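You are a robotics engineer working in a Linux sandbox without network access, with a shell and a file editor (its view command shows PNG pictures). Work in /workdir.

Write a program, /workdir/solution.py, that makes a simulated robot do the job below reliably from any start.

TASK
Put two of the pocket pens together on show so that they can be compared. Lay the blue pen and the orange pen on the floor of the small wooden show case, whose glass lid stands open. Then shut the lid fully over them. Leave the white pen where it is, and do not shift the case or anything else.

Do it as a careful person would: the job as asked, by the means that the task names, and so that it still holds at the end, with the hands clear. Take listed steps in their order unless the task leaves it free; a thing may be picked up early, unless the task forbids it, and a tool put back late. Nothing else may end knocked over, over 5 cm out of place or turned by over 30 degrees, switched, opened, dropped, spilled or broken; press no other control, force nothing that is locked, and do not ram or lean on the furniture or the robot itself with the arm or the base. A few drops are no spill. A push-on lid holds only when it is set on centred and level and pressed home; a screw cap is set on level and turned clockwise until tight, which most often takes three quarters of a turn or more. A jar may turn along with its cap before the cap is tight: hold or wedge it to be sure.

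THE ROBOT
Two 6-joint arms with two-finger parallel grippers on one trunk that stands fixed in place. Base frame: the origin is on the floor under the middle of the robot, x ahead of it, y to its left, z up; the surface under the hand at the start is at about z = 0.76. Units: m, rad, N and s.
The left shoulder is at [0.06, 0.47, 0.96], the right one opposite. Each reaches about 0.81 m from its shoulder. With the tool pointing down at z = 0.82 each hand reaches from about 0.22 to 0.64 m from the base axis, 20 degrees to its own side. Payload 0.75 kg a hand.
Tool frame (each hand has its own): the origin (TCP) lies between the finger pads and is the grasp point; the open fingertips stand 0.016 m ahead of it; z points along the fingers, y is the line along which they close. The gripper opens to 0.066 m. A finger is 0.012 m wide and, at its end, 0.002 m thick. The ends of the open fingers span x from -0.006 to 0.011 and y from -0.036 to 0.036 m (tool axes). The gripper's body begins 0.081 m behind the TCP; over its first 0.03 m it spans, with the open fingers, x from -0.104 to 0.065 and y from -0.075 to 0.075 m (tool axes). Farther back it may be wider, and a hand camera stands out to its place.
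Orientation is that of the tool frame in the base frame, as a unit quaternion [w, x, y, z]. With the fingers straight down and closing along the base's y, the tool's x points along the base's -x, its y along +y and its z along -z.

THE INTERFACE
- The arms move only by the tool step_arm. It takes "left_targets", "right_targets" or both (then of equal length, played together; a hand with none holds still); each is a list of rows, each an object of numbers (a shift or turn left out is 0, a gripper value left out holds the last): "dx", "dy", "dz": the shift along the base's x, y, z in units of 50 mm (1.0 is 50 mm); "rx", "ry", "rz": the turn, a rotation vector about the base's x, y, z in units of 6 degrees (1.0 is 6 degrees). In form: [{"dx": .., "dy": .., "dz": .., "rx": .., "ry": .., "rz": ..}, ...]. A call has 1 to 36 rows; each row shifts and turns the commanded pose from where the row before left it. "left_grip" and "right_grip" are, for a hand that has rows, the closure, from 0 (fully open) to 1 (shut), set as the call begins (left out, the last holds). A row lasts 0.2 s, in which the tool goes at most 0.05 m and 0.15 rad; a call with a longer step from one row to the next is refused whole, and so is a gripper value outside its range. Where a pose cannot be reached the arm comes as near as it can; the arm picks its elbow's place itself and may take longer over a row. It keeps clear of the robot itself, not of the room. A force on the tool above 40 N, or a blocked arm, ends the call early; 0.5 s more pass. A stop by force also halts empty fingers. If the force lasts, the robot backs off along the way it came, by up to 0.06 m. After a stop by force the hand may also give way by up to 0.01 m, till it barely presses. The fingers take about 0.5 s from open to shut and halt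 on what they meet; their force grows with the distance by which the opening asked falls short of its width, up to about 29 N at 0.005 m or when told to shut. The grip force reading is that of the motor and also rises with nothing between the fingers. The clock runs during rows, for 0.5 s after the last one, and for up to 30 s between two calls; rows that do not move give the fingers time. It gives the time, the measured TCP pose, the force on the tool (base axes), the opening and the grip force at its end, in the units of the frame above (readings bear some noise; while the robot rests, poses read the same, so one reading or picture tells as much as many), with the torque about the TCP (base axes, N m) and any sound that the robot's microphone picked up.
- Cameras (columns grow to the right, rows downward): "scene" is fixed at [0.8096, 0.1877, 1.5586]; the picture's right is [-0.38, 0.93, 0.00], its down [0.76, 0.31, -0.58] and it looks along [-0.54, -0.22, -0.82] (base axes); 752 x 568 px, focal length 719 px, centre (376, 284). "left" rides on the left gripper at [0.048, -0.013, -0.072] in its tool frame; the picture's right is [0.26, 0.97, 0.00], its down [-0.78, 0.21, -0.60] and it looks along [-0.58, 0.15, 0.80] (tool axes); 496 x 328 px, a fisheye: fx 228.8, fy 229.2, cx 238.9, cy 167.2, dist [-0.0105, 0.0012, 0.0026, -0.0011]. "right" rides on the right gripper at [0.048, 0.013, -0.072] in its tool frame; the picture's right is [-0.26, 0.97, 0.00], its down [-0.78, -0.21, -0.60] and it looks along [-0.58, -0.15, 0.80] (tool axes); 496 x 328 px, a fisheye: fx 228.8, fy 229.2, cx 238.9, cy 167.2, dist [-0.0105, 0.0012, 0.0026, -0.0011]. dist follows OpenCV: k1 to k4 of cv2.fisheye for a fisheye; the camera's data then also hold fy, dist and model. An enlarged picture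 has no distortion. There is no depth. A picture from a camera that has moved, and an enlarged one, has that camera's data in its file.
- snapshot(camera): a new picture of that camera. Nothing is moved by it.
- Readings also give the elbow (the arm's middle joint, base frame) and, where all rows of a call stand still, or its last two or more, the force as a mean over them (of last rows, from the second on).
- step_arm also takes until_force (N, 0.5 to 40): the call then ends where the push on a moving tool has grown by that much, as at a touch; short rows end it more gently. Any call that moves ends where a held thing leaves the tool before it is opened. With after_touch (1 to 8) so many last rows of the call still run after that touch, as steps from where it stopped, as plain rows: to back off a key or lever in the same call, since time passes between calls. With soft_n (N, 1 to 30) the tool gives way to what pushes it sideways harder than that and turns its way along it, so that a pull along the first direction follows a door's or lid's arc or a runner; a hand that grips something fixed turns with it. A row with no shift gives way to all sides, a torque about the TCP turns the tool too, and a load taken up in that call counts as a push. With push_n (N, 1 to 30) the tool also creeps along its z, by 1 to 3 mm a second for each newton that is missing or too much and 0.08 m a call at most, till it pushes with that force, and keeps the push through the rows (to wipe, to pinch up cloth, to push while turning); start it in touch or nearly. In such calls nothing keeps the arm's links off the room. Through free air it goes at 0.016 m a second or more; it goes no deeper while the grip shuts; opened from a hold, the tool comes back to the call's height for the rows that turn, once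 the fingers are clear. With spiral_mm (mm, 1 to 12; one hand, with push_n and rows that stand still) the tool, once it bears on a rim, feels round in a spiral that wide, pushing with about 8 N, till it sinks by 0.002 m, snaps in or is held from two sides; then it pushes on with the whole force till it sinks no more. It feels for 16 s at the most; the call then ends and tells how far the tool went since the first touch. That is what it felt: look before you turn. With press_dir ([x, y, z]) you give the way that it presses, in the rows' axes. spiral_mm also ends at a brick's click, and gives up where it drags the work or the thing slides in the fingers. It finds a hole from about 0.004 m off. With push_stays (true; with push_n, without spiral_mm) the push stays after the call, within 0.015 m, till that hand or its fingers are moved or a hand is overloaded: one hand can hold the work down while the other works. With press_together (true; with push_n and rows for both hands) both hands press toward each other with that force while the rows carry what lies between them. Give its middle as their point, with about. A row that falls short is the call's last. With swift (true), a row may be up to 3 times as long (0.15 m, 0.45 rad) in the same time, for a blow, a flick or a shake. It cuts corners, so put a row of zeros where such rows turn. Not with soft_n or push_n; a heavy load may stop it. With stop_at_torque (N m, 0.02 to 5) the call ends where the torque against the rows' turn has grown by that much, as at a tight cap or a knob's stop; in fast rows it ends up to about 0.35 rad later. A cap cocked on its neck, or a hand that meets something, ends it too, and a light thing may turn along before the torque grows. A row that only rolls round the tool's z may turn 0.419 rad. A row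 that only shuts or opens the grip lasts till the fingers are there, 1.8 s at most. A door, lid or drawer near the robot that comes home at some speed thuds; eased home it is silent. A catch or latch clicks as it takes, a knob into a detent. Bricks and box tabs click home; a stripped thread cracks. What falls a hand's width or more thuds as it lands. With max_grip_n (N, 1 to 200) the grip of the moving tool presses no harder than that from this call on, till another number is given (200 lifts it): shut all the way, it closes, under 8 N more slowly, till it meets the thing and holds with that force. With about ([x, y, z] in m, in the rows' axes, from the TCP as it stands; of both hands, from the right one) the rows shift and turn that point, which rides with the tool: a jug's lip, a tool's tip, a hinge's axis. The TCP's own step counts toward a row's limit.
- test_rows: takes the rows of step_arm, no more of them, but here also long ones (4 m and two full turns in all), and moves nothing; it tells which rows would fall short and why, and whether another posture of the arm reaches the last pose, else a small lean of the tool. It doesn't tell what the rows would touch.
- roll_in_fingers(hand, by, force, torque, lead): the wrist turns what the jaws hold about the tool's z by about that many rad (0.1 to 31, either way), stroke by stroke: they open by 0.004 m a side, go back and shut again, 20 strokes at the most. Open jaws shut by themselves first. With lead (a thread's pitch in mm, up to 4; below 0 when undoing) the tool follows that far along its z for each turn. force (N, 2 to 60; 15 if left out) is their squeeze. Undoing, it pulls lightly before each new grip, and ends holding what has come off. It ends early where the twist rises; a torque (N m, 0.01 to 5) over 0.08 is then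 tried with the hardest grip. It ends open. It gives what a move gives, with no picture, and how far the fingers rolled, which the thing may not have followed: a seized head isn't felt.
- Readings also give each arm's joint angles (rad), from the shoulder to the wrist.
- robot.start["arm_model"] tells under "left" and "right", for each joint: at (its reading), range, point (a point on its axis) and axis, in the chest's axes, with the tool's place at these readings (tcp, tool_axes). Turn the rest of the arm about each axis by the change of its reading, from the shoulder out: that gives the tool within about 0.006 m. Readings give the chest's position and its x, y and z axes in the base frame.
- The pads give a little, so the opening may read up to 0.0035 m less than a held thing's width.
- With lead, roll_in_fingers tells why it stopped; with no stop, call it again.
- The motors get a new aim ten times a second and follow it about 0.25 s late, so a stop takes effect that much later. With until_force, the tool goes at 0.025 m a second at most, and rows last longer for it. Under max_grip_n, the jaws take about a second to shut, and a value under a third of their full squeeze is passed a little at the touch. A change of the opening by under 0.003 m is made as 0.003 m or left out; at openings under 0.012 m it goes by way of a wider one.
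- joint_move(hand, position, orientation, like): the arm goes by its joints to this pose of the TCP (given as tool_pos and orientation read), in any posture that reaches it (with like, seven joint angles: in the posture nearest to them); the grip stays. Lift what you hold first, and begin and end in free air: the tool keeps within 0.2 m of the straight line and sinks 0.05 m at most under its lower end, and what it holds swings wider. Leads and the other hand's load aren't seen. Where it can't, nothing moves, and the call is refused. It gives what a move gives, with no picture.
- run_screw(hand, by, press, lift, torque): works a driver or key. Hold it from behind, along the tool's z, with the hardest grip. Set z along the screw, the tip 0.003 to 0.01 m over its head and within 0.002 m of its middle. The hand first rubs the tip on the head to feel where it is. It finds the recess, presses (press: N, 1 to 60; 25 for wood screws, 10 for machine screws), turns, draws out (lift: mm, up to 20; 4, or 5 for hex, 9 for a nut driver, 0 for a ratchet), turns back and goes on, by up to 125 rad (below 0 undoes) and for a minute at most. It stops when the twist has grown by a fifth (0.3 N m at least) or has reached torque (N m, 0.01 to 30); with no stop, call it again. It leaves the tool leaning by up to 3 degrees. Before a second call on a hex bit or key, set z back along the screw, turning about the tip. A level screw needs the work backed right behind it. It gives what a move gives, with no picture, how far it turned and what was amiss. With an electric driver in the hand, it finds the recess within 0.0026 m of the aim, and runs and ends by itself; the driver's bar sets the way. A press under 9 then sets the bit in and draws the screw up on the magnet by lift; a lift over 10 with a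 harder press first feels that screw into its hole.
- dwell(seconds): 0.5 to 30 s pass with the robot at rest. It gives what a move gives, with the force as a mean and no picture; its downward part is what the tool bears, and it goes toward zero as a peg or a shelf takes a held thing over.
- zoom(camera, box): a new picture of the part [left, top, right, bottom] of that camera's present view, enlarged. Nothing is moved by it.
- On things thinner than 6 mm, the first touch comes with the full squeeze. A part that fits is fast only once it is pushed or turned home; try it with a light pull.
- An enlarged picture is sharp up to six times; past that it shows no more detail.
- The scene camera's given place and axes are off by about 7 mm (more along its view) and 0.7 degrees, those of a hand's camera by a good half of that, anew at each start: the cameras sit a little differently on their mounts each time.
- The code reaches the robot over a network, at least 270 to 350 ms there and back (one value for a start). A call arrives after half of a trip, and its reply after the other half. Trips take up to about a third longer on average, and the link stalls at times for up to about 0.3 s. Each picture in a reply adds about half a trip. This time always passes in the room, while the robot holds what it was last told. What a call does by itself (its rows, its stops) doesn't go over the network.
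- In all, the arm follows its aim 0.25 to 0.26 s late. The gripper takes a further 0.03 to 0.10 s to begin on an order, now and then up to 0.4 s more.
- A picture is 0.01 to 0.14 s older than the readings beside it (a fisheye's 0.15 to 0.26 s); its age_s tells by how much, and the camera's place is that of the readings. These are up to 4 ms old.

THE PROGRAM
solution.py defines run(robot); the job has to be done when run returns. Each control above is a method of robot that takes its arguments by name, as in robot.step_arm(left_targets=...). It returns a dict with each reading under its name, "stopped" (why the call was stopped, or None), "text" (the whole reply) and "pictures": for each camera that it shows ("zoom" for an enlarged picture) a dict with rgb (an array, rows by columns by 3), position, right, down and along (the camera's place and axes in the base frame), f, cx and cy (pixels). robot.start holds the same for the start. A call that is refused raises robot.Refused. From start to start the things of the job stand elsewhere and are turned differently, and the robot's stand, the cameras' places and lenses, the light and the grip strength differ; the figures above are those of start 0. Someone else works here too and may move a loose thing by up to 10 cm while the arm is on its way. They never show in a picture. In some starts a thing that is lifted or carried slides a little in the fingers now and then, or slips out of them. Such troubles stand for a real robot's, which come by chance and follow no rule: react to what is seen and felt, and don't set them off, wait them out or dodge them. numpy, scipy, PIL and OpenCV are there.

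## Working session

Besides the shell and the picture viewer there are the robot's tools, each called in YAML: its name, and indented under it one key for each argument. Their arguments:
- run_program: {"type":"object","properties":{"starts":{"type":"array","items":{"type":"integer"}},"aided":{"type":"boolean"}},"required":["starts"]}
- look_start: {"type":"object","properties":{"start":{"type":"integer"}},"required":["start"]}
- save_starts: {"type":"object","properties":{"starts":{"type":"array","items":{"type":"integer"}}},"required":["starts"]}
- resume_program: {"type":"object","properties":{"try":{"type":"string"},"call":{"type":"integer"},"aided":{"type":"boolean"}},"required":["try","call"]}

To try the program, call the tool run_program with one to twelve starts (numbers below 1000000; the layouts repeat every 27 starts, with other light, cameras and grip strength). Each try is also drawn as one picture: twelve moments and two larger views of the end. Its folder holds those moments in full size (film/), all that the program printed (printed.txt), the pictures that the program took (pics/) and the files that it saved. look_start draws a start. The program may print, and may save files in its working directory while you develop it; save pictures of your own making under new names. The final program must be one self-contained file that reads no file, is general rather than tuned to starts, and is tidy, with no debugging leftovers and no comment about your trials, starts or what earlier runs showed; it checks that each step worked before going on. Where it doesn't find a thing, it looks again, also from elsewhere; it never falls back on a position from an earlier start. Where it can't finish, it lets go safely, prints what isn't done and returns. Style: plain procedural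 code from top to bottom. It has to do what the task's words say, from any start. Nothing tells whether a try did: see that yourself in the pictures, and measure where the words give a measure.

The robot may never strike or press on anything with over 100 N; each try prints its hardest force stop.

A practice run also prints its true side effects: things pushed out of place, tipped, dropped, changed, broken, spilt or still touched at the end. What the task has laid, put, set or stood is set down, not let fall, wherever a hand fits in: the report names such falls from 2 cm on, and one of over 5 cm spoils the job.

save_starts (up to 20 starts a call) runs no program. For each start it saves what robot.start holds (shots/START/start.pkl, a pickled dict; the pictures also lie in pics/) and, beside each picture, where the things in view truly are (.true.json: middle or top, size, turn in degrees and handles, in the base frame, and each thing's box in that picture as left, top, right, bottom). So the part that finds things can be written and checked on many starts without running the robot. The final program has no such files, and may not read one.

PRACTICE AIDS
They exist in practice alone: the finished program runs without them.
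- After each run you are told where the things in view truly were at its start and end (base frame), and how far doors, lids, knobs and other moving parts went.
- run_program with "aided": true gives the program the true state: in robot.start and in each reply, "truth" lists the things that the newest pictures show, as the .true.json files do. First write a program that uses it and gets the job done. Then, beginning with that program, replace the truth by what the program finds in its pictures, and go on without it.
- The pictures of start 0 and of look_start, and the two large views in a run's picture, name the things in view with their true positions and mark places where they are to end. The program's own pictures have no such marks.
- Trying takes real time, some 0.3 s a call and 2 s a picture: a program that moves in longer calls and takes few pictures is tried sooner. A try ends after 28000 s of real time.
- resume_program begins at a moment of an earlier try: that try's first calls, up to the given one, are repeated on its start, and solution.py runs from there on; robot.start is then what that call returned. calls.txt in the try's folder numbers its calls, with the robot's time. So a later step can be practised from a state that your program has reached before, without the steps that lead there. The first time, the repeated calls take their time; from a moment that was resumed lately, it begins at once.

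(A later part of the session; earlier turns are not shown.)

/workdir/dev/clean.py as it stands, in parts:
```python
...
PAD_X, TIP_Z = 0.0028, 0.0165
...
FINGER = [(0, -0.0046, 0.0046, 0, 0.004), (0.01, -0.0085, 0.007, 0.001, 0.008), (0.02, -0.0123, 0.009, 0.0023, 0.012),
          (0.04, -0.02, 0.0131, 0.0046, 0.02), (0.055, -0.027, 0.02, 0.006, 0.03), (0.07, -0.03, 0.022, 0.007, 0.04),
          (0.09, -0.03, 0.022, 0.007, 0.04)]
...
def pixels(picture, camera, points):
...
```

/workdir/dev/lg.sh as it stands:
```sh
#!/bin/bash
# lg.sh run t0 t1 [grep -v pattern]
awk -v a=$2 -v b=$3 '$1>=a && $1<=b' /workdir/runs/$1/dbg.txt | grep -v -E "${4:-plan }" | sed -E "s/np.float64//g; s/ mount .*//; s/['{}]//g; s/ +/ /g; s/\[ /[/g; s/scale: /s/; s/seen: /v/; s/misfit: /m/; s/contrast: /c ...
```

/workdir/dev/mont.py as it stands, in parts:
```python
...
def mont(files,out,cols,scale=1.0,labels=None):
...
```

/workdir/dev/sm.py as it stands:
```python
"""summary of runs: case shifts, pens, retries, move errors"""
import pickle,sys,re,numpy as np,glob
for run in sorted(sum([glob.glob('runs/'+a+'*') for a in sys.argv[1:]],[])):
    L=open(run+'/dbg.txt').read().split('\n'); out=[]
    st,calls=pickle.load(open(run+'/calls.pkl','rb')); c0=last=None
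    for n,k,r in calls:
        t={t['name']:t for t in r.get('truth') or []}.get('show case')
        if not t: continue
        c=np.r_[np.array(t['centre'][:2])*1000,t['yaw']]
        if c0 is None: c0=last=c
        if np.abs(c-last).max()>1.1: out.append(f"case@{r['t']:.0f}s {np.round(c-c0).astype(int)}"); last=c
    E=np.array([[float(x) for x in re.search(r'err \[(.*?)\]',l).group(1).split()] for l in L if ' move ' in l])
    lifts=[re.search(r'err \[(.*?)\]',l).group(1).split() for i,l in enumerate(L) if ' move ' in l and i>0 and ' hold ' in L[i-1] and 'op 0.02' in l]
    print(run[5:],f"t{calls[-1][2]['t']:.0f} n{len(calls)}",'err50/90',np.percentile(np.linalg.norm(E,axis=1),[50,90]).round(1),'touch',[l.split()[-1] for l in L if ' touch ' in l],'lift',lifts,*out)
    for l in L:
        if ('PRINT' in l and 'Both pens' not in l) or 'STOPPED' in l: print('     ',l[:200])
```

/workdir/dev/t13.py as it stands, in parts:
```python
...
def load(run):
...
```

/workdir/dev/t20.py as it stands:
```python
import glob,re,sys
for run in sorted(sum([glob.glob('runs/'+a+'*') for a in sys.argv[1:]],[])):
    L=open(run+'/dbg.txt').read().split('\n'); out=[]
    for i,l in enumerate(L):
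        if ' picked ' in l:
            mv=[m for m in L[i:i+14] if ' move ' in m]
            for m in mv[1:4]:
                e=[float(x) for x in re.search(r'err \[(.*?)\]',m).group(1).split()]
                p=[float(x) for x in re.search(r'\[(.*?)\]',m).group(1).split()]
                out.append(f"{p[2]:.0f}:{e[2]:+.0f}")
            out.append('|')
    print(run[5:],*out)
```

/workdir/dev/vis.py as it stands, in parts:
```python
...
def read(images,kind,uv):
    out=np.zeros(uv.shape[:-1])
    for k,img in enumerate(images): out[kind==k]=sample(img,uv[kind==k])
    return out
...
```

```bash
cd /workdir; python3 dev/sm.py 011; python3 dev/t20.py 011; grep -h " case " runs/011*/dbg.txt | sed -E 's/np.float64//g; s/array//g' | awk '{$1=$1};1' | cut -c1-90 | awk 'NR%1==0' | head -70
```

```text
011_start10 t153 n86 err50/90 [2.8 4.6] touch ['0.5', '4.1', '5.5', '3.7'] lift []
011_start12 t177 n94 err50/90 [2.3 5.2] touch ['3.4', '2.0', '1.1', '-1.2'] lift [] case@163s [11  2 -1]
011_start14 t241 n126 err50/90 [2.3 4.8] touch ['0.4', '1.5', '4.9', '13.1', '6.4', '5.0', '2.8'] lift []
       112.9 PRINT Trying again: the hand came down on something in the case
011_start24 t175 n95 err50/90 [2.4 5.7] touch ['-0.5', '2.7', '1.2', '1.2'] lift [] case@162s [2 0 0]
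011_start5 t152 n87 err50/90 [1.9 3.6] touch ['0.5', '1.5', '0.7', '3.2'] lift []
011_start9 t238 n132 err50/90 [2.2 4.9] touch ['3.8', '3.4', '2.1', '0.8', '1.6', '0.3'] lift []
011_start10 815:+0 803:-1 794:-2 | 818:+0 818:+2 818:-2 |
011_start12 815:-2 815:+2 815:-0 | 818:+0 806:+2 797:-1 |
011_start14 815:-2 815:+2 815:-0 | 818:-1 805:+0 796:+2 | 818:+0 818:-1 805:+1 |
011_start24 816:+1 815:+2 815:-1 | 818:-2 818:+2 818:+0 |
011_start5 816:+0 816:+2 816:+0 | 817:+1 818:+2 818:-1 |
011_start9 815:-3 815:+2 815:+2 | 818:-1 818:-1 804:+3 | 816:+2 816:+1 805:-0 |
5.9 case [385.8 -5.2 760. ] None
5.9 case [385.7 -5.2 760. ] (([-0.1, 0. , 0. ]), (-0.0))
37.4 case [385.7 -5.2 760. ] (([-0.1, 0. , 0. ]), (0.0))
48.7 case [385.8 -5.2 760. ] (([0. , 0.1, 0. ]), (-0.1))
59.9 case [385.8 -5.2 760. ] (([0.1, 0.1, 0. ]), (-0.0))
70.6 case [385.8 -5.3 760. ] (([-0. , -0.1, 0. ]), (-0.0))
96.9 case [385.9 -5.3 760. ] (([ 0.1, -0. , 0. ]), (0.1))
104.9 case [386. -5. 760.] (([0.3, 0.2, 0. ]), (-0.2))
117.6 case [385.5 -5.1 760. ] (([-0.3, 0.1, 0. ]), (-0.2))
127.2 case [385.4 -5. 760. ] (([-0.4, 0.2, 0. ]), (-0.2))
153.0 PRINT Both pens lie in the case and its lid is shut.
5.9 case [433.6 50.2 760. ] None
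5.9 case [433.8 50.2 760. ] (([ 0.2, -0. , 0. ]), (-0.0))
36.9 case [433.5 50.2 760. ] (([-0.1, 0.1, 0. ]), (0.0))
45.1 case [433.3 50.2 760. ] (([-0.3, 0. , 0. ]), (0.1))
57.3 case [435.5 50. 760. ] (([ 1.9, -0.2, 0. ]), (-0.1))
68.8 case [435. 49.9 760. ] (([ 1.5, -0.2, 0. ]), (-0.2))
97.8 case [435.2 49.9 760. ] (([ 1.6, -0.2, 0. ]), (-0.1))
108.1 case [428.5 50.2 760. ] (([-5.1, 0. , -0. ]), (0.0))
125.7 case [433.7 50. 760. ] (([ 0.1, -0.2, 0. ]), (-0.1))
136.4 case [434.1 50. 760. ] (([ 0.6, -0.1, 0. ]), (-0.1))
150.0 case [433.8 50. 760. ] (([ 0.2, -0.2, 0. ]), (-0.2))
176.7 PRINT Both pens lie in the case and its lid is shut.
5.6 case [429.1 61.7 760. ] None
5.6 case [429.1 61.7 760. ] (([-0., -0., 0.]), (-0.0))
36.2 case [428.9 61.6 760. ] (([-0.2, -0.1, 0. ]), (0.2))
45.0 case None None
59.1 case None None
70.8 case [429.4 61.6 760. ] (([ 0.2, -0.1, 0. ]), (-0.1))
99.5 case [429.4 61.5 760. ] (([ 0.2, -0.2, 0. ]), (-0.1))
106.9 case [429.1 61.9 760. ] (([-0. , 0.2, 0. ]), (-0.5))
138.7 case [429.3 61.6 760. ] (([ 0.2, -0.1, 0. ]), (-0.1))
169.8 case [429.4 61.6 760. ] (([ 0.2, -0.1, 0. ]), (-0.1))
178.5 case [428.8 61.8 760. ] (([-0.4, 0.1, 0. ]), (-0.8))
192.7 case [429.7 61.3 760. ] (([ 0.6, -0.3, 0. ]), (-0.4))
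203.7 case [429.4 61.5 760. ] (([ 0.3, -0.2, 0. ]), (-0.2))
214.6 case [429.4 61.6 760. ] (([ 0.3, -0.1, 0. ]), (-0.3))
240.7 PRINT Both pens lie in the case and its lid is shut.
5.4 case [315.3 41.8 760. ] None
5.4 case [315.3 41.7 760. ] (([-0., -0., 0.]), (0.0))
41.5 case [315.3 41.8 760. ] (([-0., 0., 0.]), (0.0))
52.1 case [315.6 41.7 760. ] (([ 0.3, -0.1, 0. ]), (-0.0))
65.3 case [315.5 41.7 760. ] (([ 0.2, -0. , 0. ]), (-0.1))
77.0 case [315.4 41.8 760. ] (([0., 0., 0.]), (-0.0))
110.1 case [315.4 41.7 760. ] (([ 0.1, -0. , 0. ]), (-0.0))
122.9 case [315.6 41.8 760. ] (([0.3, 0. , 0. ]), (0.0))
138.2 case [315.5 41.7 760. ] (([ 0.2, -0. , 0. ]), (0.1))
148.2 case [315.4 41.8 760. ] (([0.1, 0. , 0. ]), (-0.0))
175.1 PRINT Both pens lie in the case and its lid is shut.
5.3 case [375.3 -41.7 760. ] None
5.3 case [375.3 -41.7 760. ] (([ 0. , -0.1, 0. ]), (0.0))
36.0 case [375.2 -41.7 760. ] (([-0.1, -0. , 0. ]), (0.0))
43.4 case [376.1 -41.6 760. ] (([0.8, 0.1, 0. ]), (-0.4))
57.2 case [375.6 -41.7 760. ] (([ 0.3, -0. , 0. ]), (0.1))
68.1 case [375.1 -41.7 760. ] (([-0.2, -0.1, 0. ]), (0.0))
98.2 case [375.1 -41.7 760. ] (([-0.1, -0. , 0. ]), (0.1))
105.0 case [375.4 -41.7 760. ] (([ 0.2, -0. , 0. ]), (0.0))
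117.9 case [374.3 -41.7 760. ] (([-1., -0., 0.]), (0.3))
126.6 case [374.5 -41.8 760. ] (([-0.8, -0.2, 0. ]), (0.3))
152.3 PRINT Both pens lie in the case and its lid is shut.
5.7 case [368. 78. 760.] None
5.7 case [368. 78. 760.] (([-0., 0., 0.]), (0.0))
36.0 case [368. 78.1 760. ] (([-0. , 0.1, 0. ]), (-0.1))
44.6 case [369. 78. 760.] (([ 1., -0., -0.]), (-0.0))
57.1 case [368.2 78. 760. ] (([ 0.2, -0. , 0. ]), (-0.1))
69.0 case [368.1 78.1 760. ] (([0.1, 0.1, 0. ]), (-0.1))
101.1 case [368.3 78.2 760. ] (([0.2, 0.2, 0. ]), (-0.2))
109.1 case [368.2 78.2 760. ] (([0.2, 0.1, 0. ]), (-0.0))
127.3 case [368.3 79.1 760. ] (([0.3, 1.1, 0. ]), (-0.3))
138.0 case [368.1 79.1 760. ] (([0.1, 1.1, 0. ]), (-0.8))
```

```bash
cd /workdir; echo 12; dev/lg.sh 011_start12 134 172 "plan |case "; echo 14; dev/lg.sh 011_start14 88 140 "plan |case "
```

```text
12
 136.4 move r 2 [320. -370. 1020.] [0. 0. 0.] err [2. 3.2 -3.5] [0.2 0.7 -1.2] F [11.8, 5.8, 0.7] op 0.066 
 141.5 move l 1 [408.4 90.1 875. ] [-89.8 10. 10. ] err [-0.8 3.4 -4.2] [-0.4 -1.2 -1.7] F [-11.7, 13.8, 1.1] op 0.066 
 141.5 view 12 left [go_over_case, inspect_case]
 141.5 calibrate True [-12.8 5. 4.2] [-6.5 3.6 6.8]
 141.5 find blue [-15.6 -1.4 11.1] 272 s1.0, v1.0, m0.1, c0.14 true [-20. -1. 11. -90. 0.]
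 141.5 find orange [33. 6. 11.1] 272 s1.02, v1.0, m0.05, c0.27 true [34. 6. 12. -89. 112.]
 146.0 move l 2 [499.4 46.7 943.8] [-89.8 22. 20. ] err [3.9 -4.2 5.3] [0.5 0.2 0.1] F [18.6, -17.8, 2.1] op 0.066 
 147.2 move l 1 [499.4 46.7 943.8] [-89.8 22. 20. ] err [1.4 -1.7 23.6] [0.6 1.7 1.7] F [20.3, -20.3, 2.7] op 0.066 
 148.7 move l 1 [499.4 46.7 943.8] [-89.8 22. 20. ] err [-1.9 1. -2.1] [-0.2 -0. 0.1] F [-0.8, 1.0, 3.1] op 0.066 
 150.0 move l 1 [499.4 46.7 943.8] [-89.8 22. 20. ] err [-0.1 0.9 -0.8] [-0.1 -0.1 -0. ] F [-19.9, 18.1, -4.0] op 0.066 
 154.7 move l 4 [456.7 46.1 900.2] [-89.8 22. 20.9] err [0.4 -0.4 4.5] [0. 0.1 -0.1] F [16.1, -17.1, -0.9] op 0.066 
 158.8 move l 4 [425.7 44.7 887.5] [-89.8 22. 28.6] err [-0.5 0.1 -0.2] [0. 0.2 -0.2] F [13.1, -16.1, -3.4] op 0.0281 
 162.6 move l 3 [406.4 44.7 856.5] [-89.8 22. 33.9] err [0.9 3.3 -3.4] [-0.2 -0.6 -0.1] F [2.4, -3.6, 4.9] op 0.066 
 164.5 move l 2 [393.5 46.7 833.8] [-89.8 22. 35. ] err [0.6 0.7 0.1] [0.4 0.2 -0.1] F [1.8, -4.8, 4.6] op 0.066 
 166.4 move l 2 [387.4 48.5 811. ] [-89.8 22. 35. ] err [-1.2 0.5 -0.4] [-0.1 0.1 0.2] F [0.6, 0.3, 3.3] op 0.066 
 169.6 move l 3 [367.7 56.7 867.7] [-89.8 22. 35. ] err [0.6 -1.5 3.4] [0.2 0.3 0.3] F [-0.4, 2.2, -8.4] op 0.066 
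 171.8 move l 1 [408.4 90.1 875. ] [-89.8 10. 10. ] err [-1.3 0.7 -5.2] [-0. -0.5 -0.3] F [-14.4, 15.1, -0.3] op 0.066 
 171.8 view 13 left [go_over_case, shut_lid]
 171.8 lid 0.0 -0.0
14
 88.7 move r 1 [304. -82.9 803.9] [-4. 15. 0.] err [-1.3 -2. -0.3] [-0.4 -0.6 -0.4] F [-5.3, -7.4, 4.5] op 0.03 
 90.0 move r 1 [304. -82.9 803.9] [-4. 15. 0.] err [0.1 -0.1 -0.2] [-0.1 0.1 0.1] F [-3.8, -9.1, 5.1] op 0.03 
 90.0 view 8 right [look_for_pen, pick_up]
 90.0 find orange [-113.3 -147.4 5.5] -4 s1.04, v1.0, m0.02, c0.27 true [-120. -145. 5. -5. 0.]
 92.1 move r 1 [302.2 -84.1 792. ] [-3.9 15. 0. ] err [-0.2 0.5 -0.7] [0.1 0. -0.1] F [2.5, 3.9, 6.8] op 0.03 
 93.6 move r 1 [302.2 -84.1 785.3] [-3.9 15. 0. ] err [-1. -0.7 -0.8] [0.2 -0. 0.4] F [1.9, 4.9, 6.0] op 0.03 
 94.9 move r 1 [301.2 -84.7 781.4] [-3.7 15. 0.4] err [0. -0.1 1.3] [0. -0.1 -0. ] F [-4.8, -5.6, 9.6] op 0.0296 
 96.2 touch 4.9
 97.6 grip 0.011 24.3
 97.6 picked [301. -84.6 782.6] [-3.7 15. 0.4]
 99.5 move r 1 [301. -84.6 820.6] [-3.7 15. 0.4] err [-1.2 -0.7 -1.6] [0. -0.5 -0. ] F [-1.7, -2.3, -10.4] op 0.011 
 99.5 view 9 right [check_hold, lay_in_case]
 99.5 hold 9.2 1.0 est [-119.8 -147.6 46.6] true [-121. -145. 43. -5. 2.]
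 106.9 move r 2 [442.6 51.3 817.6] [90.3 15. -25. ] err [-0.9 -0.2 -0.7] [0.6 -1.2 2.8] F [-16.0, -22.2, 3.3] op 0.011 
 106.9 view 10 right [check_hold, lay_in_case]
 106.9 hold 12.2 1.0 est [17.2 1.9 45.1] true [19. 1. 42. 87. 18.]
 110.4 move r 1 [442.6 48.3 804.8] [90.3 15. -25. ] err [1.3 2. 0.5] [0.2 0.4 0.2] F [18.4, 26.3, -6.7] op 0.011 
 111.8 move r 1 [442.6 48.3 796.2] [90.3 15. -25. ] err [-0.2 -1.2 2. ] [0.1 0.1 -0.3] F [1.9, 1.4, 5.0] op 0.011 
 112.9 touch 13.1
 112.9 PRINT Trying again: the hand came down on something in the case
 114.5 move r 1 [442.2 47.7 820.6] [91. 15. -25.4] err [0.6 2. 0.4] [-0.3 0.5 -0. ] F [-1.7, -2.0, -9.4] op 0.011 
 120.1 move r 1 [301. -84.6 820.6] [-3.7 15. 0.4] err [4.5 1.9 3.7] [-0.5 1.3 -2.8] F [8.9, 17.6, -5.4] op 0.011 
 121.4 move r 1 [301. -84.6 820.6] [-3.7 15. 0.4] err [-0.3 -0.4 0.5] [-0.6 0. -0.2] F [8.1, 17.9, -5.9] op 0.011 
 123.0 move r 1 [300.7 -85. 809.1] [-4.3 15. 0.2] err [-0.5 -1.7 -2.7] [0.3 -0.3 -0.2] F [0.4, 0.3, 5.6] op 0.011 
 124.7 move r 1 [300.7 -85. 794.4] [-4.3 15. 0.2] err [0. -0.3 -2. ] [-0.2 -0. 0. ] F [-0.4, -4.3, 5.9] op 0.011 
 126.1 move r 1 [300.7 -85. 785.3] [-4.3 15. 0.2] err [-0.3 1.5 0.6] [-0.2 0.1 0.4] F [1.4, 2.7, 6.7] op 0.0106 
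 127.3 move r 1 [300.7 -85. 781.6] [-4.3 15. 0.2] err [-0.3 0.8 1.3] [0.2 0.2 0.5] F [1.6, 8.2, 12.6] op 0.0099 
 128.4 touch 6.4
 132.6 move r 1 [294.8 -83.6 832.3] [-4.2 15.3 0.9] err [-1. -0.8 -1.9] [0.1 -0.2 -0.3] F [0.4, -3.1, -9.8] op 0.0205 
 136.5 move r 2 [320. -370. 1020.] [0. 0. 0.] err [0.8 4.6 -2.1] [-0.6 -0. 1.3] F [0.2, 1.6, -9.6] op 0.0205 
 138.7 find orange [-120.6 -143.8 5.5] 355 s0.98, v1.0, m0.03, c0.32 true [-121. -147. 5. -5. 60.]
```

```bash
cd /workdir; dev/lg.sh 011_start9 100 215 "move |case "
```

```text
 101.1 view 9 right [check_hold, lay_in_case]
 101.1 hold 10.3 1.0 est [-25.7 -216. 45.4] true [-27. -214. 44. 48. 0.]
 109.1 view 10 right [check_hold, lay_in_case]
 109.1 hold 11.3 1.0 est [19.2 -1.1 45.3] true [15. 2. 45. 91. 24.]
 123.3 touch 0.8
 131.7 view 11 right [go_over_case, inspect_case]
 131.7 calibrate True [-13.4 13.9 1.1] [-0.1 -1.6 -1.3]
 131.7 find blue [-23.3 4. 11.1] 270 s1.02, v1.0, m0.03, c0.16 true [-23. 2. 11. -90. 0.]
 131.7 find orange [20.1 12. 11.1] 92 s1.0, v1.0, m0.02, c0.26 true [22. 11. 11. 92. 0.]
 131.7 lidplan left 20.9 [5. 10. 35.]
 131.7 lidplan right 15.8 [30. 30. 35.]
 143.0 view 12 left [go_over_case, inspect_case]
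 143.0 calibrate True [-11.9 7.9 0.3] [2.5 -1.7 -1.6]
 143.0 find blue [-18.7 11.2 11.1] 274 s0.82, v1.0, m0.16, c0.13 true [-23. 2. 11. -90. 0.]
 143.0 find orange [20.2 10.5 11.1] 92 s1.0, v1.0, m0.04, c0.28 true [22. 11. 11. 92. 0.]
 143.0 plan left blue 9.4 [94.4 5. 0. ] 0.01
 143.0 plan right blue 4.1 [94.4 15. 0. ] 0.01
 143.0 plan left blue 9.4 [94.4 5. 0. ] 0.01
 152.5 view 13 left [look_for_pen, pick_up]
 152.5 find blue [-23.9 0.2 11.1] 269 s0.98, v1.0, m0.04, c0.14 true [-23. 2. 11. -90. 0.]
 152.5 find white [105.5 62. 11.1] 150 true [-2. 239. 5. 0. 0.]
 152.5 plan left blue -1.2 [-91.5 5. 0. ] 0.01
 160.9 view 14 left [look_for_pen, pick_up]
 160.9 find blue [-20.1 -3. 11.1] 271 s1.0, v1.0, m0.04, c0.14 true [-23. 2. 11. -90. 0.]
 160.9 find white [-56.1 103. 11.1] 24 true [-2. 239. 5. 0. 0.]
 160.9 plan left blue 3.0 [-89. 5. 0.] 0.01
 167.1 view 15 left [look_for_pen, pick_up]
 167.1 find blue [-21.7 -0.5 11.1] 270 s1.0, v1.0, m0.01, c0.15 true [-23. 2. 11. -90. 0.]
 175.9 touch 1.6
 177.4 grip 0.0112 21.9
 177.4 picked [348.5 84.1 785. ] [-89.9 5.9 0.7]
 179.2 view 16 left [check_hold, lay_in_case]
 179.2 hold 7.4 1.0 est [-19. -0.5 44. ] true [-20. 1. 44. -90. 4.]
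 184.2 view 17 left [check_hold, lay_in_case]
 184.2 hold 7.4 1.0 est [-8.5 0.5 45.9] true [-10. 0. 46. -90. 13.]
 195.7 touch 0.3
 203.7 view 18 left [go_over_case, inspect_case]
 203.7 calibrate True [-12.2 8.5 0.4] [2.6 -1.5 -1.4]
 203.7 find blue [-8.4 -1.5 11.1] 269 s1.0, v1.0, m0.01, c0.16 true [-8. -1. 11. -91. 0.]
 203.7 find orange [20.4 10.6 11.1] 92 s1.0, v1.0, m0.05, c0.27 true [21. 11. 11. 92. 0.]
 203.7 lidplan left 20.9 [5. 10. 35.]
 203.7 lidplan right 15.8 [30. 30. 35.]
 203.7 lidplan left 20.9 [5. 10. 35.]
```

```bash
cd /workdir; grep -h -E "calibrate|mount" runs/011_start12/dbg.txt | grep -E "calibrate|go_over" | cut -c1-150; cat dev/mv.py; cat dev/t11.py; for r in runs/01[01]*; do echo $r $(grep calibrate $r/dbg.txt | sed -E 's/.*\] (\[.*\])/\1/' | tr -s ' '); done
```

```text
  15.0 view 0 left ['go_over_case', 'inspect_case'] mount 58 [-0.  -1.4  2.1]
  15.0 calibrate True [-9.6  3.9  6.8] [-6.3  3.7  6.8]
  61.6 view 5 left ['go_over_case', 'inspect_case'] mount 58 [-0.  -1.4  2.1]
  61.6 calibrate True [-12.4   5.9   4.7] [-6.4  3.8  6.6]
  74.5 view 6 right ['go_over_case', 'inspect_case'] mount 58 [-4.1  1.4  5.2]
  74.5 calibrate True [-11.9   2.2   0.3] [ 1.1 -0.5 -1.8]
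 130.2 view 11 right ['go_over_case', 'inspect_case'] mount 58 [-4.1  1.4  5.2]
 130.2 calibrate True [-12.1   1.9   1.6] [ 0.7 -0.3 -1.8]
 141.5 view 12 left ['go_over_case', 'inspect_case'] mount 58 [-0.  -1.4  2.1]
 141.5 calibrate True [-12.8   5.    4.2] [-6.5  3.6  6.8]
 171.8 view 13 left ['go_over_case', 'shut_lid'] mount 58 [-0.  -1.4  2.1]
import pickle,sys,numpy as np,cv2
sys.path.insert(0,'dev'); from mont import mont
exec(open('dev/clean.py').read())
ims=[];lab=[]
for spec in sys.argv[3:]:
    run,_,ids=spec.partition(':'); V=pickle.load(open(f'runs/{run}/views.pkl','rb'))
    for i in ([int(a) for a in ids.split(',')] if ids else range(len(V))):
        d=V[i]; v=d['view']; im=v['rgb'].copy(); m=picture_mask(v,d['arm']['mount'],d['reply'][d['hand']+'_opening'])
        e=cv2.morphologyEx(m.astype(np.uint8),cv2.MORPH_GRADIENT,np.ones((2,2),np.uint8))>0; im[e]=(im[e]*.5+[0,100,0]).astype(np.uint8)
        ims.append(im); lab.append(f"{run[4:]} {i} {d['hand'][0]} {d['tag'][0]}")
mont(ims,'dev/m1.png',int(sys.argv[1]),float(sys.argv[2]),lab)
import pickle,sys,numpy as np,cv2
sys.path.insert(0,'dev'); from mont import mont
exec(open('dev/clean.py').read())
ims=[];lab=[]
for spec in sys.argv[1:]:
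  run,ids,col=spec.split(':'); V=pickle.load(open(f'runs/{run}/views.pkl','rb'))
  for i in map(int,ids.split(',')):
    d=V[i]; v=d['view']; v=make_view(v,v['camera'],v['mask'])
    pen=d['pens'][col]
    ims.append(v['rgb']); lab.append(f'{i}')
    al,ac=span(.085,.0004),span(.02,.0004)
    places=pen['centre']+0.003*UP+al[None,:,None]*level(pen['heading'])+ac[:,None,None]*level(pen['heading']+np.pi/2)
    uv=pixels(v,v['camera'],places)
    s=np.stack([sample(v['rgb'][...,k].astype(float),uv) for k in range(3)],-1)
    t=sample(colour_image(v,col),uv)*600; m=sample(v['mask'],uv)*255
    im=np.zeros((328,496,3)); im[:101,:len(al)]=s; im[105:206,:len(al)]=t[...,None]; im[210:311,:len(al)]=m[...,None]
    ims.append(im.astype(np.uint8)); lab.append('')
mont(ims,'dev/m1.png',4,0.75,lab)
runs/010_start0 [ 0.4 0.6 -0.9] [ 0.4 0.8 -1. ] [-1.5 -2.6 2.4] [-1.7 -2.9 2.1]
runs/010_start11 [-3.4 2. 4. ] [-3.4 2.2 4. ] [ 1.1 -2. 3.5] [ 1.2 -2. 3.5] [-3.4 1.9 4.2]
runs/010_start13 [-0.7 1.6 4.8] [-0.8 1.6 4.7] [ 1.7 0.9 -6.8] [ 1.6 1. -6.9]
runs/010_start22 [-3.7 -1.5 2.1] [-3.9 -2.6 2.4] [ 2.6 4.3 -2.7] [ 2.4 4.8 -2.6] [ 2.4 4.9 -2.7] [ 2.4 4.6 -2.9] [ 2.3 4.7 -2.3] [-3.9 -2.7 2.9]
runs/010_start24 [-2.6 3.7 6.7] [-2.4 4. 6.8] [-0.3 0.6 -0.7] [-0.3 0.2 -0.9] [-0.3 0. -1. ] [-0.2 0.2 -0.9] [-0.3 0.1 -1.1] [-0.2 0.3 -0.9] [-0.2 0.2 -1. ] [-0.3 0. -1. ] [-0.2 0.2 -1. ] [-0.2 0.2 -1. ] [-0.2 0.2 -1. ]
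runs/010_start7 [-0.7 2.1 -0.2] [-0.6 2.2 -0.8] [-1.1 -1.2 0.8] [-1.1 -1.3 0.7]
runs/011_start10 [ 1.6 -2.3 1. ] [ 1.6 -2.2 1. ] [-3.1 -2.9 1.9] [-3.3 -2.8 1.9]
runs/011_start12 [-6.3 3.7 6.8] [-6.4 3.8 6.6] [ 1.1 -0.5 -1.8] [ 0.7 -0.3 -1.8] [-6.5 3.6 6.8]
runs/011_start14 [ 0. -0.4 -0.5] [-0. -0.7 -0.3] [2.4 0.6 1.3] [2.3 0.7 1.3] [2.2 0.9 1.5] [-0. -0.8 -0.2]
runs/011_start24 [-2.4 3.6 6.7] [-2.4 3.8 6.9] [-0.1 0.4 -0.7] [-0.4 0.2 -1. ]
runs/011_start5 [ 0.2 -0.3 -0.8] [ 0.2 -0.5 -0.6] [ 2. 1.8 -2.9] [ 1.9 2. -2.9]
runs/011_start9 [ 2.4 -1.5 -1.7] [ 2.5 -1.4 -1.5] [-0. -1.6 -1.3] [-0.1 -1.6 -1.3] [ 2.5 -1.7 -1.6] [ 2.6 -1.5 -1.4]
```

```bash
cd /workdir; python3 - <<'E'
import pickle,numpy as np
st,calls=pickle.load(open('runs/011_start12/calls.pkl','rb'))
for n,k,r in calls:
    if r['t']<148: continue
    T={t['name']:t for t in r.get('truth') or []}
    print(round(r['t'],1),n,T.get('show case',{}).get('centre'),T.get('show case lid',{}).get('now'),r.get('left_contact_force'),r.get('left_opening'))
E
ls runs/011_start12/pics | tail -40 | tr '\n' ' '
```

```text
025_scene.json 025_scene.png 026_left.json 026_left.png 031_scene.json 031_scene.png 032_left.json 032_left.png 042_scene.json 042_scene.png 045_left.json 045_left.png 048_scene.json 048_scene.png 051_right.json 051_right.png 054_right.json 054_right.png 059_right.json 059_right.png 069_scene.json 069_scene.png 070_right.json 070_right.png 073_scene.json 073_scene.png 074_right.json 074_right.png 088_scene.json 088_scene.png 091_right.json 091_right.png 094_scene.json 094_scene.png 096_left.json 096_left.png 102_scene.json 102_scene.png 114_left.json 114_left.png Traceback (most recent call last):
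  File "<stdin>", line 4, in <module>
KeyError: 't'
```

```bash
cd /workdir; python3 - <<'E'
import pickle,numpy as np
st,calls=pickle.load(open('runs/011_start12/calls.pkl','rb'))
for n,k,r in calls:
    if r.get('t',0)<148: continue
    T={t['name']:t for t in r.get('truth') or []}
    print(round(r['t'],1),n,T.get('show case',{}).get('centre'),T.get('show case lid',{}).get('now'),r.get('left_contact_force'),r.get('left_opening'))
E
ls runs/011_start12/film; tail -16 runs/011_start12/calls.txt | cut -c1-120
```

```text
148.7 step_arm [0.446, 0.05, 0.773] 100.0 [-0.8, 1.0, 3.1] 0.066
150.0 step_arm [0.446, 0.05, 0.773] 100.0 [-19.9, 18.1, -4.0] 0.066
154.7 step_arm [0.446, 0.05, 0.773] 90.3 [16.1, -17.1, -0.9] 0.066
156.2 step_arm [0.446, 0.05, 0.773] 80.4 [11.4, -11.2, -2.4] 0.0281
158.8 step_arm [0.446, 0.05, 0.773] 53.0 [13.1, -16.1, -3.4] 0.0281
160.3 step_arm [0.446, 0.05, 0.773] 43.0 [10.2, -14.8, -2.8] 0.066
162.6 step_arm [0.456, 0.052, 0.773] 21.8 [2.4, -3.6, 4.9] 0.066
164.5 step_arm [0.456, 0.052, 0.773] 9.4 [1.8, -4.8, 4.6] 0.066
166.4 step_arm [0.456, 0.052, 0.773] -0.0 [0.6, 0.3, 3.3] 0.066
169.6 step_arm [0.456, 0.052, 0.773] -0.0 [-0.4, 2.2, -8.4] 0.066
171.8 step_arm [0.456, 0.052, 0.773] -0.0 [-14.4, 15.1, -0.3] 0.066
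176.7 step_arm [0.456, 0.052, 0.773] -0.0 [11.7, -6.8, 2.6] 0.066
00_0s.png
01_10s.png
02_28s.png
03_42s.png
04_57s.png
05_69s.png
06_86s.png
07_98s.png
08_114s.png
09_136s.png
10_150s.png
11_177s.png
79 146.0 s step_arm
80 147.2 s step_arm
81 148.7 s step_arm
82 150.0 s step_arm
83 150.4 s snapshot
84 154.7 s step_arm
85 156.2 s step_arm
86 158.8 s step_arm
87 160.3 s step_arm
88 162.6 s step_arm
89 164.5 s step_arm
90 166.4 s step_arm
91 169.6 s step_arm
92 171.8 s step_arm
93 172.1 s snapshot
94 176.7 s step_arm
```

View /workdir/runs/011_start12/film.png

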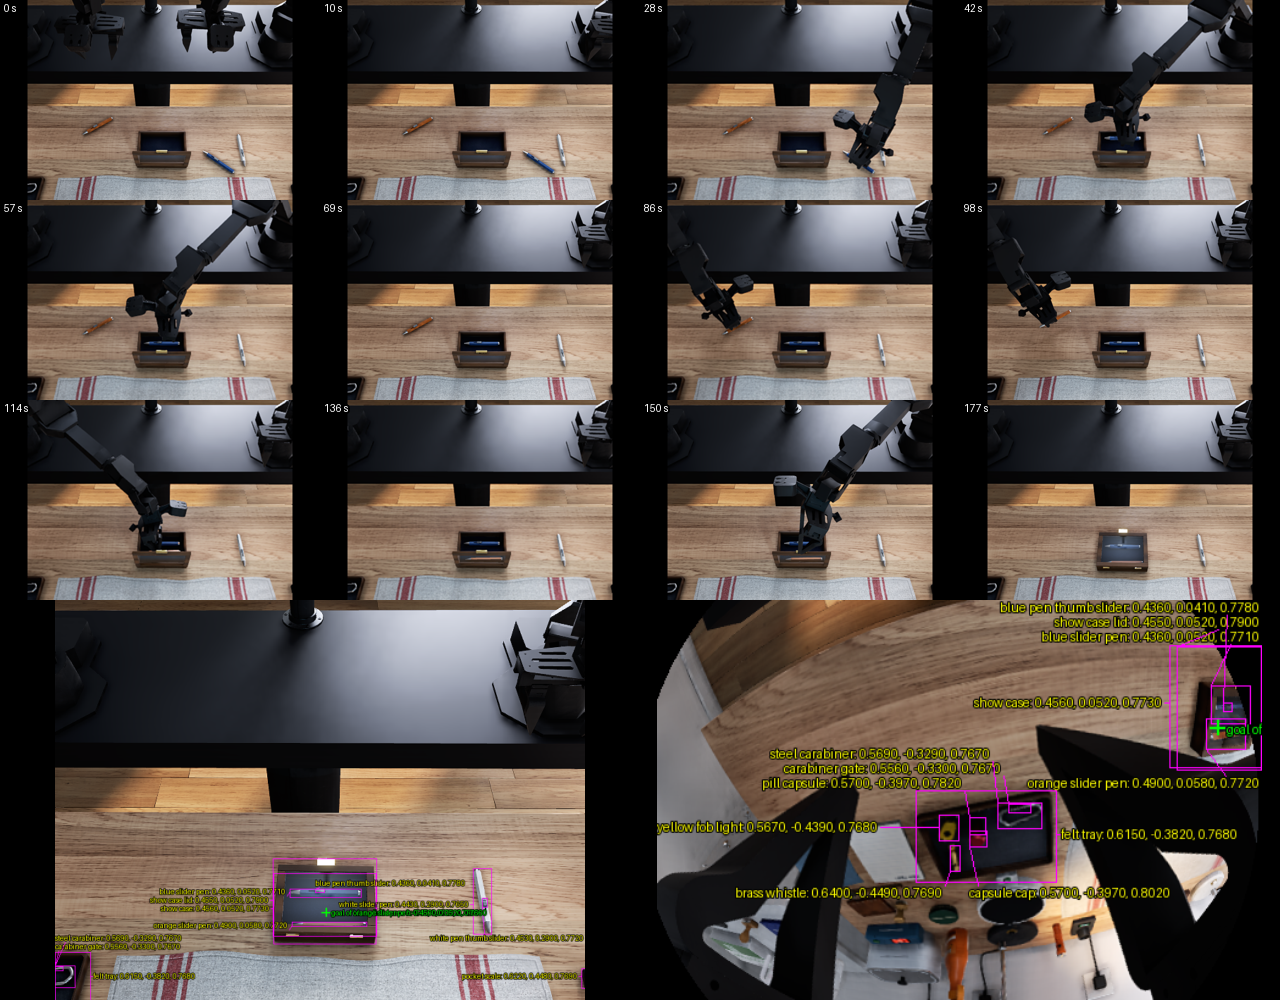

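```bash
cd /workdir; python3 - <<'E'
import pickle,numpy as np
st,calls=pickle.load(open('runs/011_start12/calls.pkl','rb'))
i=[k for k,c in enumerate(calls) if abs(c[2].get('t',0)-162.6)<0.06][0]
rows=calls[i][1]['left_targets']; print(len(rows))
src=f'''
import numpy as np, cv2
ROWS={rows!r}
def run(robot):
    def show(r):
        T={{t['name']:t for t in r.get('truth') or []}}
        print(round(r['t'],1),T['show case']['centre'],T['show case lid']['now'],r['left_tool_pos'],r['left_contact_force'])
    show(robot.start)
    for row in ROWS:
        robot.snapshot(camera='left')
        show(robot.step_arm(left_targets=[row]))
'''
open('solution.py','w').write(src)
E
```

```text
7
```

resume_program:
  try: "011_start12"
  call: 87
  aided: true

```text
start 12: the program ran to its end; ended at 172 s after 14 calls; force stops 0; side effects: case lid is still touched; picture: runs/012_start12/film.png
truly, at the start (base frame, m): blue slider pen middle [0.482, 0.216, 0.765], turned -129.0 degrees; show case floor top [0.445, 0.05, 0.766], turned -90.0 degrees; orange slider pen middle [0.358, -0.158, 0.765], turned -54.0 degrees; show case lid middle [0.516, 0.05, 0.843], turned to 100.0 degrees (shut 0.0, open 100.0); orange pen thumb slider middle [0.364, -0.167, 0.772], slid to 0.0 (shut 0.0, open 0.008); show case middle [0.445, 0.05, 0.773], turned -90.0 degrees; blue pen thumb slider middle [0.476, 0.208, 0.772], slid to 0.0 (shut 0.0, open 0.008); white slider pen middle [0.443, 0.29, 0.765], turned 0.0 degrees; white pen thumb slider middle [0.453, 0.29, 0.772], slid to 0.0 (shut 0.0, open 0.008); carabiner gate middle [0.556, -0.33, 0.767], turned to -0.0 degrees (shut 0.0, open 32.0); steel carabiner middle [0.569, -0.329, 0.767], turned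 -82.0 degrees; capsule cap middle [0.57, -0.397, 0.802], turned -90.0 degrees
truly, at the end (base frame, m): blue slider pen middle [0.435, 0.05, 0.771], turned -90.0 degrees; show case floor top [0.455, 0.05, 0.766], turned -90.0 degrees; orange slider pen middle [0.489, 0.056, 0.772], turned -89.0 degrees; show case lid middle [0.46, 0.05, 0.812], turned to 21.8 degrees (shut 0.0, open 100.0); blue pen thumb slider middle [0.434, 0.039, 0.778], slid to 0.0 (shut 0.0, open 0.008); show case middle [0.455, 0.05, 0.773], turned -90.0 degrees; white pen thumb slider middle [0.453, 0.29, 0.772], slid to 0.0 (shut 0.0, open 0.008); white slider pen middle [0.443, 0.29, 0.765], turned 0.0 degrees; capsule cap middle [0.57, -0.397, 0.802], turned -90.0 degrees; striped linen tea towel middle [0.741, 0.05, 0.761], its own corners [[0.531, 0.355, 0.761], [0.534, -0.245, 0.761], [0.957, -0.248, 0.761], [0.953, 0.351, 0.762]], 100% lying open; pill capsule middle [0.57, -0.397, 0.782], turned -90.0 degrees; carabiner gate middle [0.556, -0.33, 0.767], turned to -0.0 degrees (shut 0.0, open 32.0); steel carabiner middle [0.569, -0.329, 0.767], turned -82.0 degrees; yellow fob light middle [0.567, -0.439, 0.768], turned -29.0 degrees; felt tray middle [0.615, -0.382, 0.768], turned -90.0 degrees; brass whistle middle [0.64, -0.449, 0.769], turned -6.0 degrees
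truly, parts that move: show case lid turns from 0 (shut) to 100 (open) degrees: 100 at the start, 21.8 to 100 on the way, 21.8 at the end; orange pen thumb slider slides from 0 (shut) to 8 (open) mm: 0 at the start, 0 to 0 on the way, 0 at the end; blue pen thumb slider slides from 0 (shut) to 8 (open) mm: 0 at the start, 0 to 0 on the way, 0 at the end; white pen thumb slider slides from 0 (shut) to 8 (open) mm: 0 at the start, 0 to 0 on the way, 0 at the end; carabiner gate turns from 0 (shut) to 32 (open) degrees: -0 at the start, -0 to -0 on the way, -0 at the end; tare key slides from 0 (shut) to 2 (open) mm: -0 at the start, -0 to -0 on the way, -0 at the end; scale power key slides from 0 (shut) to 2 (open) mm: -0 at the start, -0 to -0 on the way, -0 at the end; lifting lever turns from 0 (shut) to 38 (open) degrees: -0 at the start, -0 to -0 on the way, -0 at the end
160.3 [0.446, 0.05, 0.773] 43.0 [0.4367, 0.0384, 0.8827] [9.9, -14.9, -4.2]
162.0 [0.447, 0.049, 0.773] 42.2 [0.4374, 0.039, 0.8819] [4.4, -7.8, 4.3]
163.6 [0.454, 0.05, 0.773] 37.1 [0.437, 0.04, 0.8743] [2.0, -3.0, 6.4]
165.2 [0.455, 0.05, 0.773] 33.7 [0.4339, 0.0415, 0.8674] [3.5, -3.7, 6.8]
166.9 [0.455, 0.05, 0.773] 29.7 [0.429, 0.0412, 0.8605] [3.0, -3.8, 5.2]
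168.6 [0.455, 0.05, 0.773] 26.0 [0.4241, 0.0422, 0.855] [1.9, -3.9, 5.9]
170.5 [0.455, 0.05, 0.773] 22.2 [0.4199, 0.0429, 0.8487] [1.2, -3.6, 5.3]
172.1 [0.455, 0.05, 0.773] 21.8 [0.4196, 0.0427, 0.8479] [1.3, -2.6, 5.3]
```

```bash
cd /workdir; ls runs/012_start12/pics | grep png | tr '\n' ' '; python3 - <<'E'
import sys,glob,cv2,pickle,numpy as np; sys.path.insert(0,'dev'); from mont import mont
exec(open('dev/clean.py').read())
V=pickle.load(open('runs/011_start12/views.pkl','rb'))[12]; mount=V['arm']['mount']; v=V['view']
fs=[f for f in sorted(glob.glob('runs/012_start12/pics/*left.png'))][-7:-3]
ims=[]
for f in fs:
    im=cv2.imread(f)[...,::-1]; im=cv2.resize((255*(im/255.)**0.6).astype(np.uint8),None,fx=2,fy=2,interpolation=cv2.INTER_CUBIC)
    for side in(-1,1):
        for back,x0,x1,y0,y1 in FINGER[:5]:
            for x in (x0,x1):
                u=pixels(v,mount,np.array([PAD_X+x,side*(0.033+y0),TIP_Z-back]))*2
                cv2.circle(im,tuple(int(a) for a in u),2,(0,255,0),-1)
    ims.append(im)
mont(ims,'dev/m1.png',2,0.8,[f[-12:] for f in fs])
E
```

```text
112_left.png 114_left.png 117_left.png 119_left.png 121_left.png 123_left.png 125_left.png 
```

View /workdir/dev/m1.png

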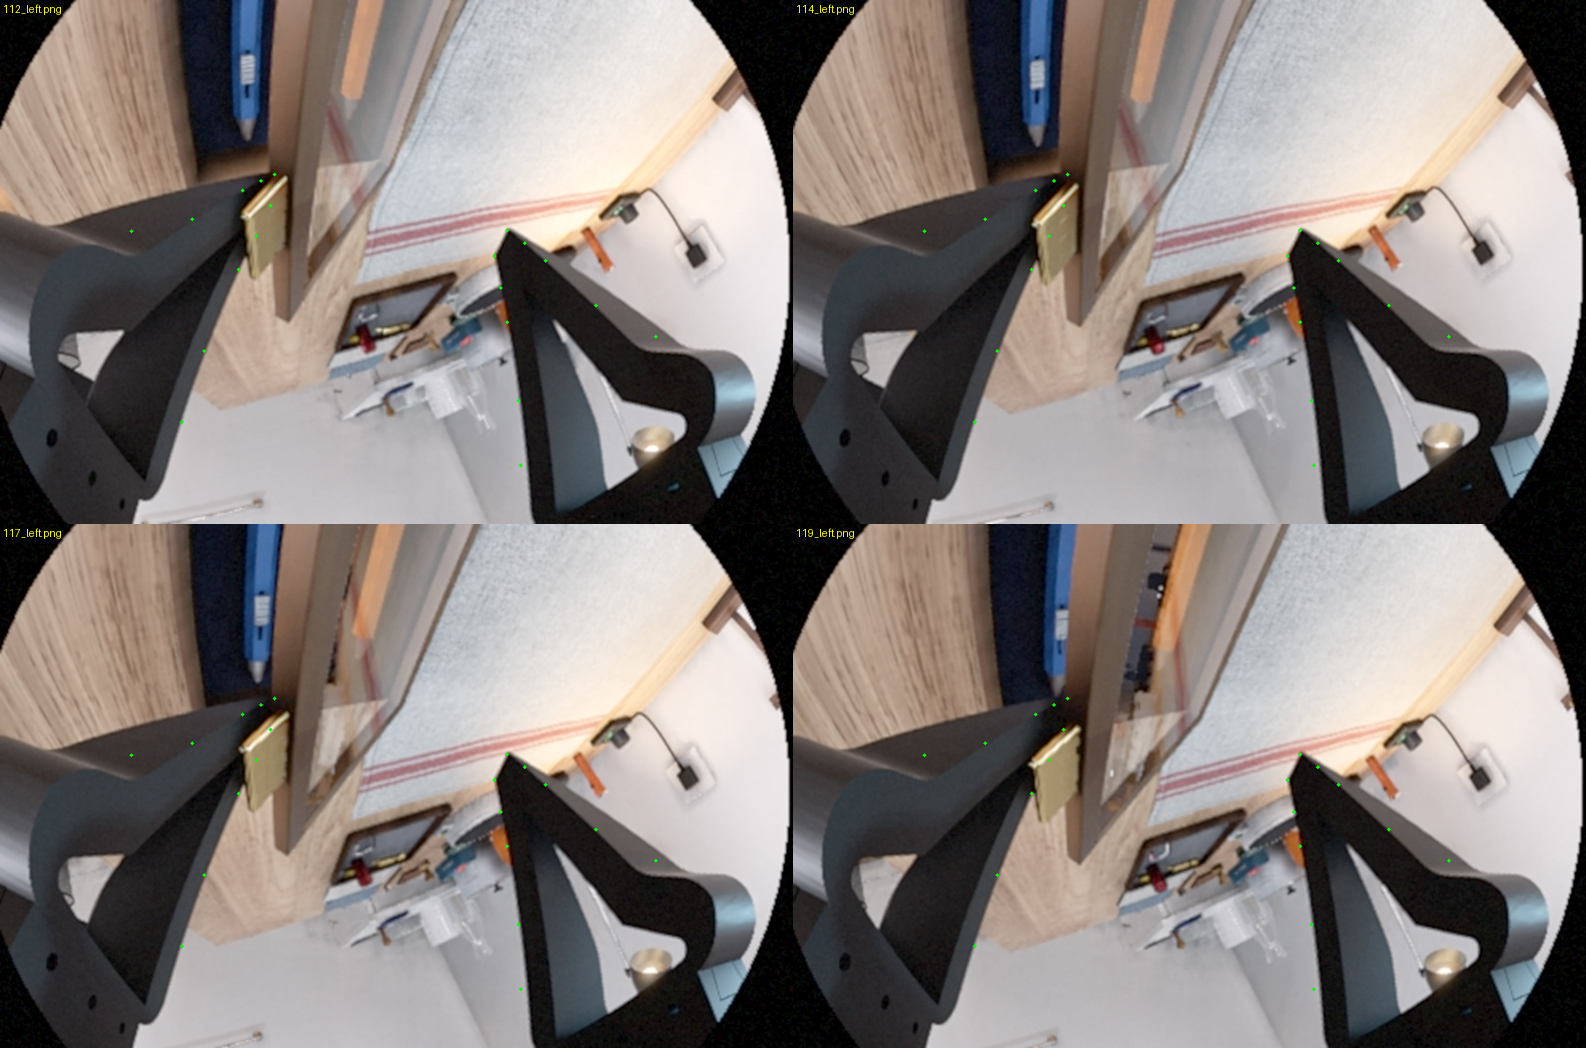

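```bash
cd /workdir; cat > dev/t23.py <<'E'
import pickle,sys,glob,numpy as np
for run in sorted(sum([glob.glob('runs/'+a+'*') for a in sys.argv[1:]],[])):
    try: st,calls=pickle.load(open(run+'/calls.pkl','rb'))
    except Exception: continue
    out=[];c0=None
    for n,k,r in calls:
        T={t['name']:t for t in r.get('truth') or []}
        if n!='step_arm' or 'show case lid' not in T or 'show case' not in T: continue
        a=T['show case lid']['now']; c=np.array(T['show case']['centre'][:2])*1000
        if a>99.5: c0=c; continue
        out.append(f"{a:.0f}"+(f"({(c-c0)[0]:+.0f})" if np.abs(c-c0).max()>1.1 else ''))
    P=[l for l in open(run+'/dbg.txt') if 'lidplan' in l]
    print(run[5:],P[-1].split('lidplan')[1].strip() if P else '',*out[:10])
E
python3 dev/t23.py 009 010 011; grep -h -i -E "thud|click|sound" runs/01*/dbg.txt | head
```

```text
009_start13 right 16.9 [22. 30. 35.] 84 64 51 41 25 11 -0 -0 -0 -0
009_start23 right 14.5 [22.  10.  17.5] 84 64 48 38 25 8 -0 -0 -0 -0
009_start7 right 15.8 [30. 30. 35.] 85 74 49 40 24 9 -0 -0 -0
010_start0 right 19.3 [ 5. 30. 35.] 88 77 50 41 24 11 -0 -0 -0 -0
010_start11 left 19.3 [ 5. 30. 35.] 87 76 49 40 22 9 -0 -0 -0 -0
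010_start13 right 16.9 [22. 30. 35.] 86 67 50 41 23 10 -0 -0 -0 -0
010_start22 left 16.4 [22. 30. 35.] 88 78 50 41 23 9 -0 -0 -0 -0
010_start24  99 99 99 99 99 99 99 99 99 99
010_start7 right 15.8 [30. 30. 35.] 86 74 49 40 22 9 -0 -0 -0
011_start10 right 17.3 [15. 30. 35.] 88 76 50 41 23 12 -0 -0 -0 -0
011_start12 left 18.0 [22. 20. 35.] 90 80 53 43 22(+10) 9(+10) -0(+10) -0(+10) -0(+10) -0(+10)
011_start14 left 18.8 [ 5. 30. 35.] 87 73 50 41 24 11 -0 -0 -0 -0
011_start24 right 13.8 [22.  10.  17.5] 86 66 48 38 26(+2) 10(+2) -0(+2) -0(+2) -0(+2)
011_start5 right 20.4 [ 5. 20. 35.] 87 75 47 38 23 10 -0 -0 -0 -0
011_start9 left 20.9 [ 5. 10. 35.] 85 65 50 41 26 12 1 -0 -0 -0
```

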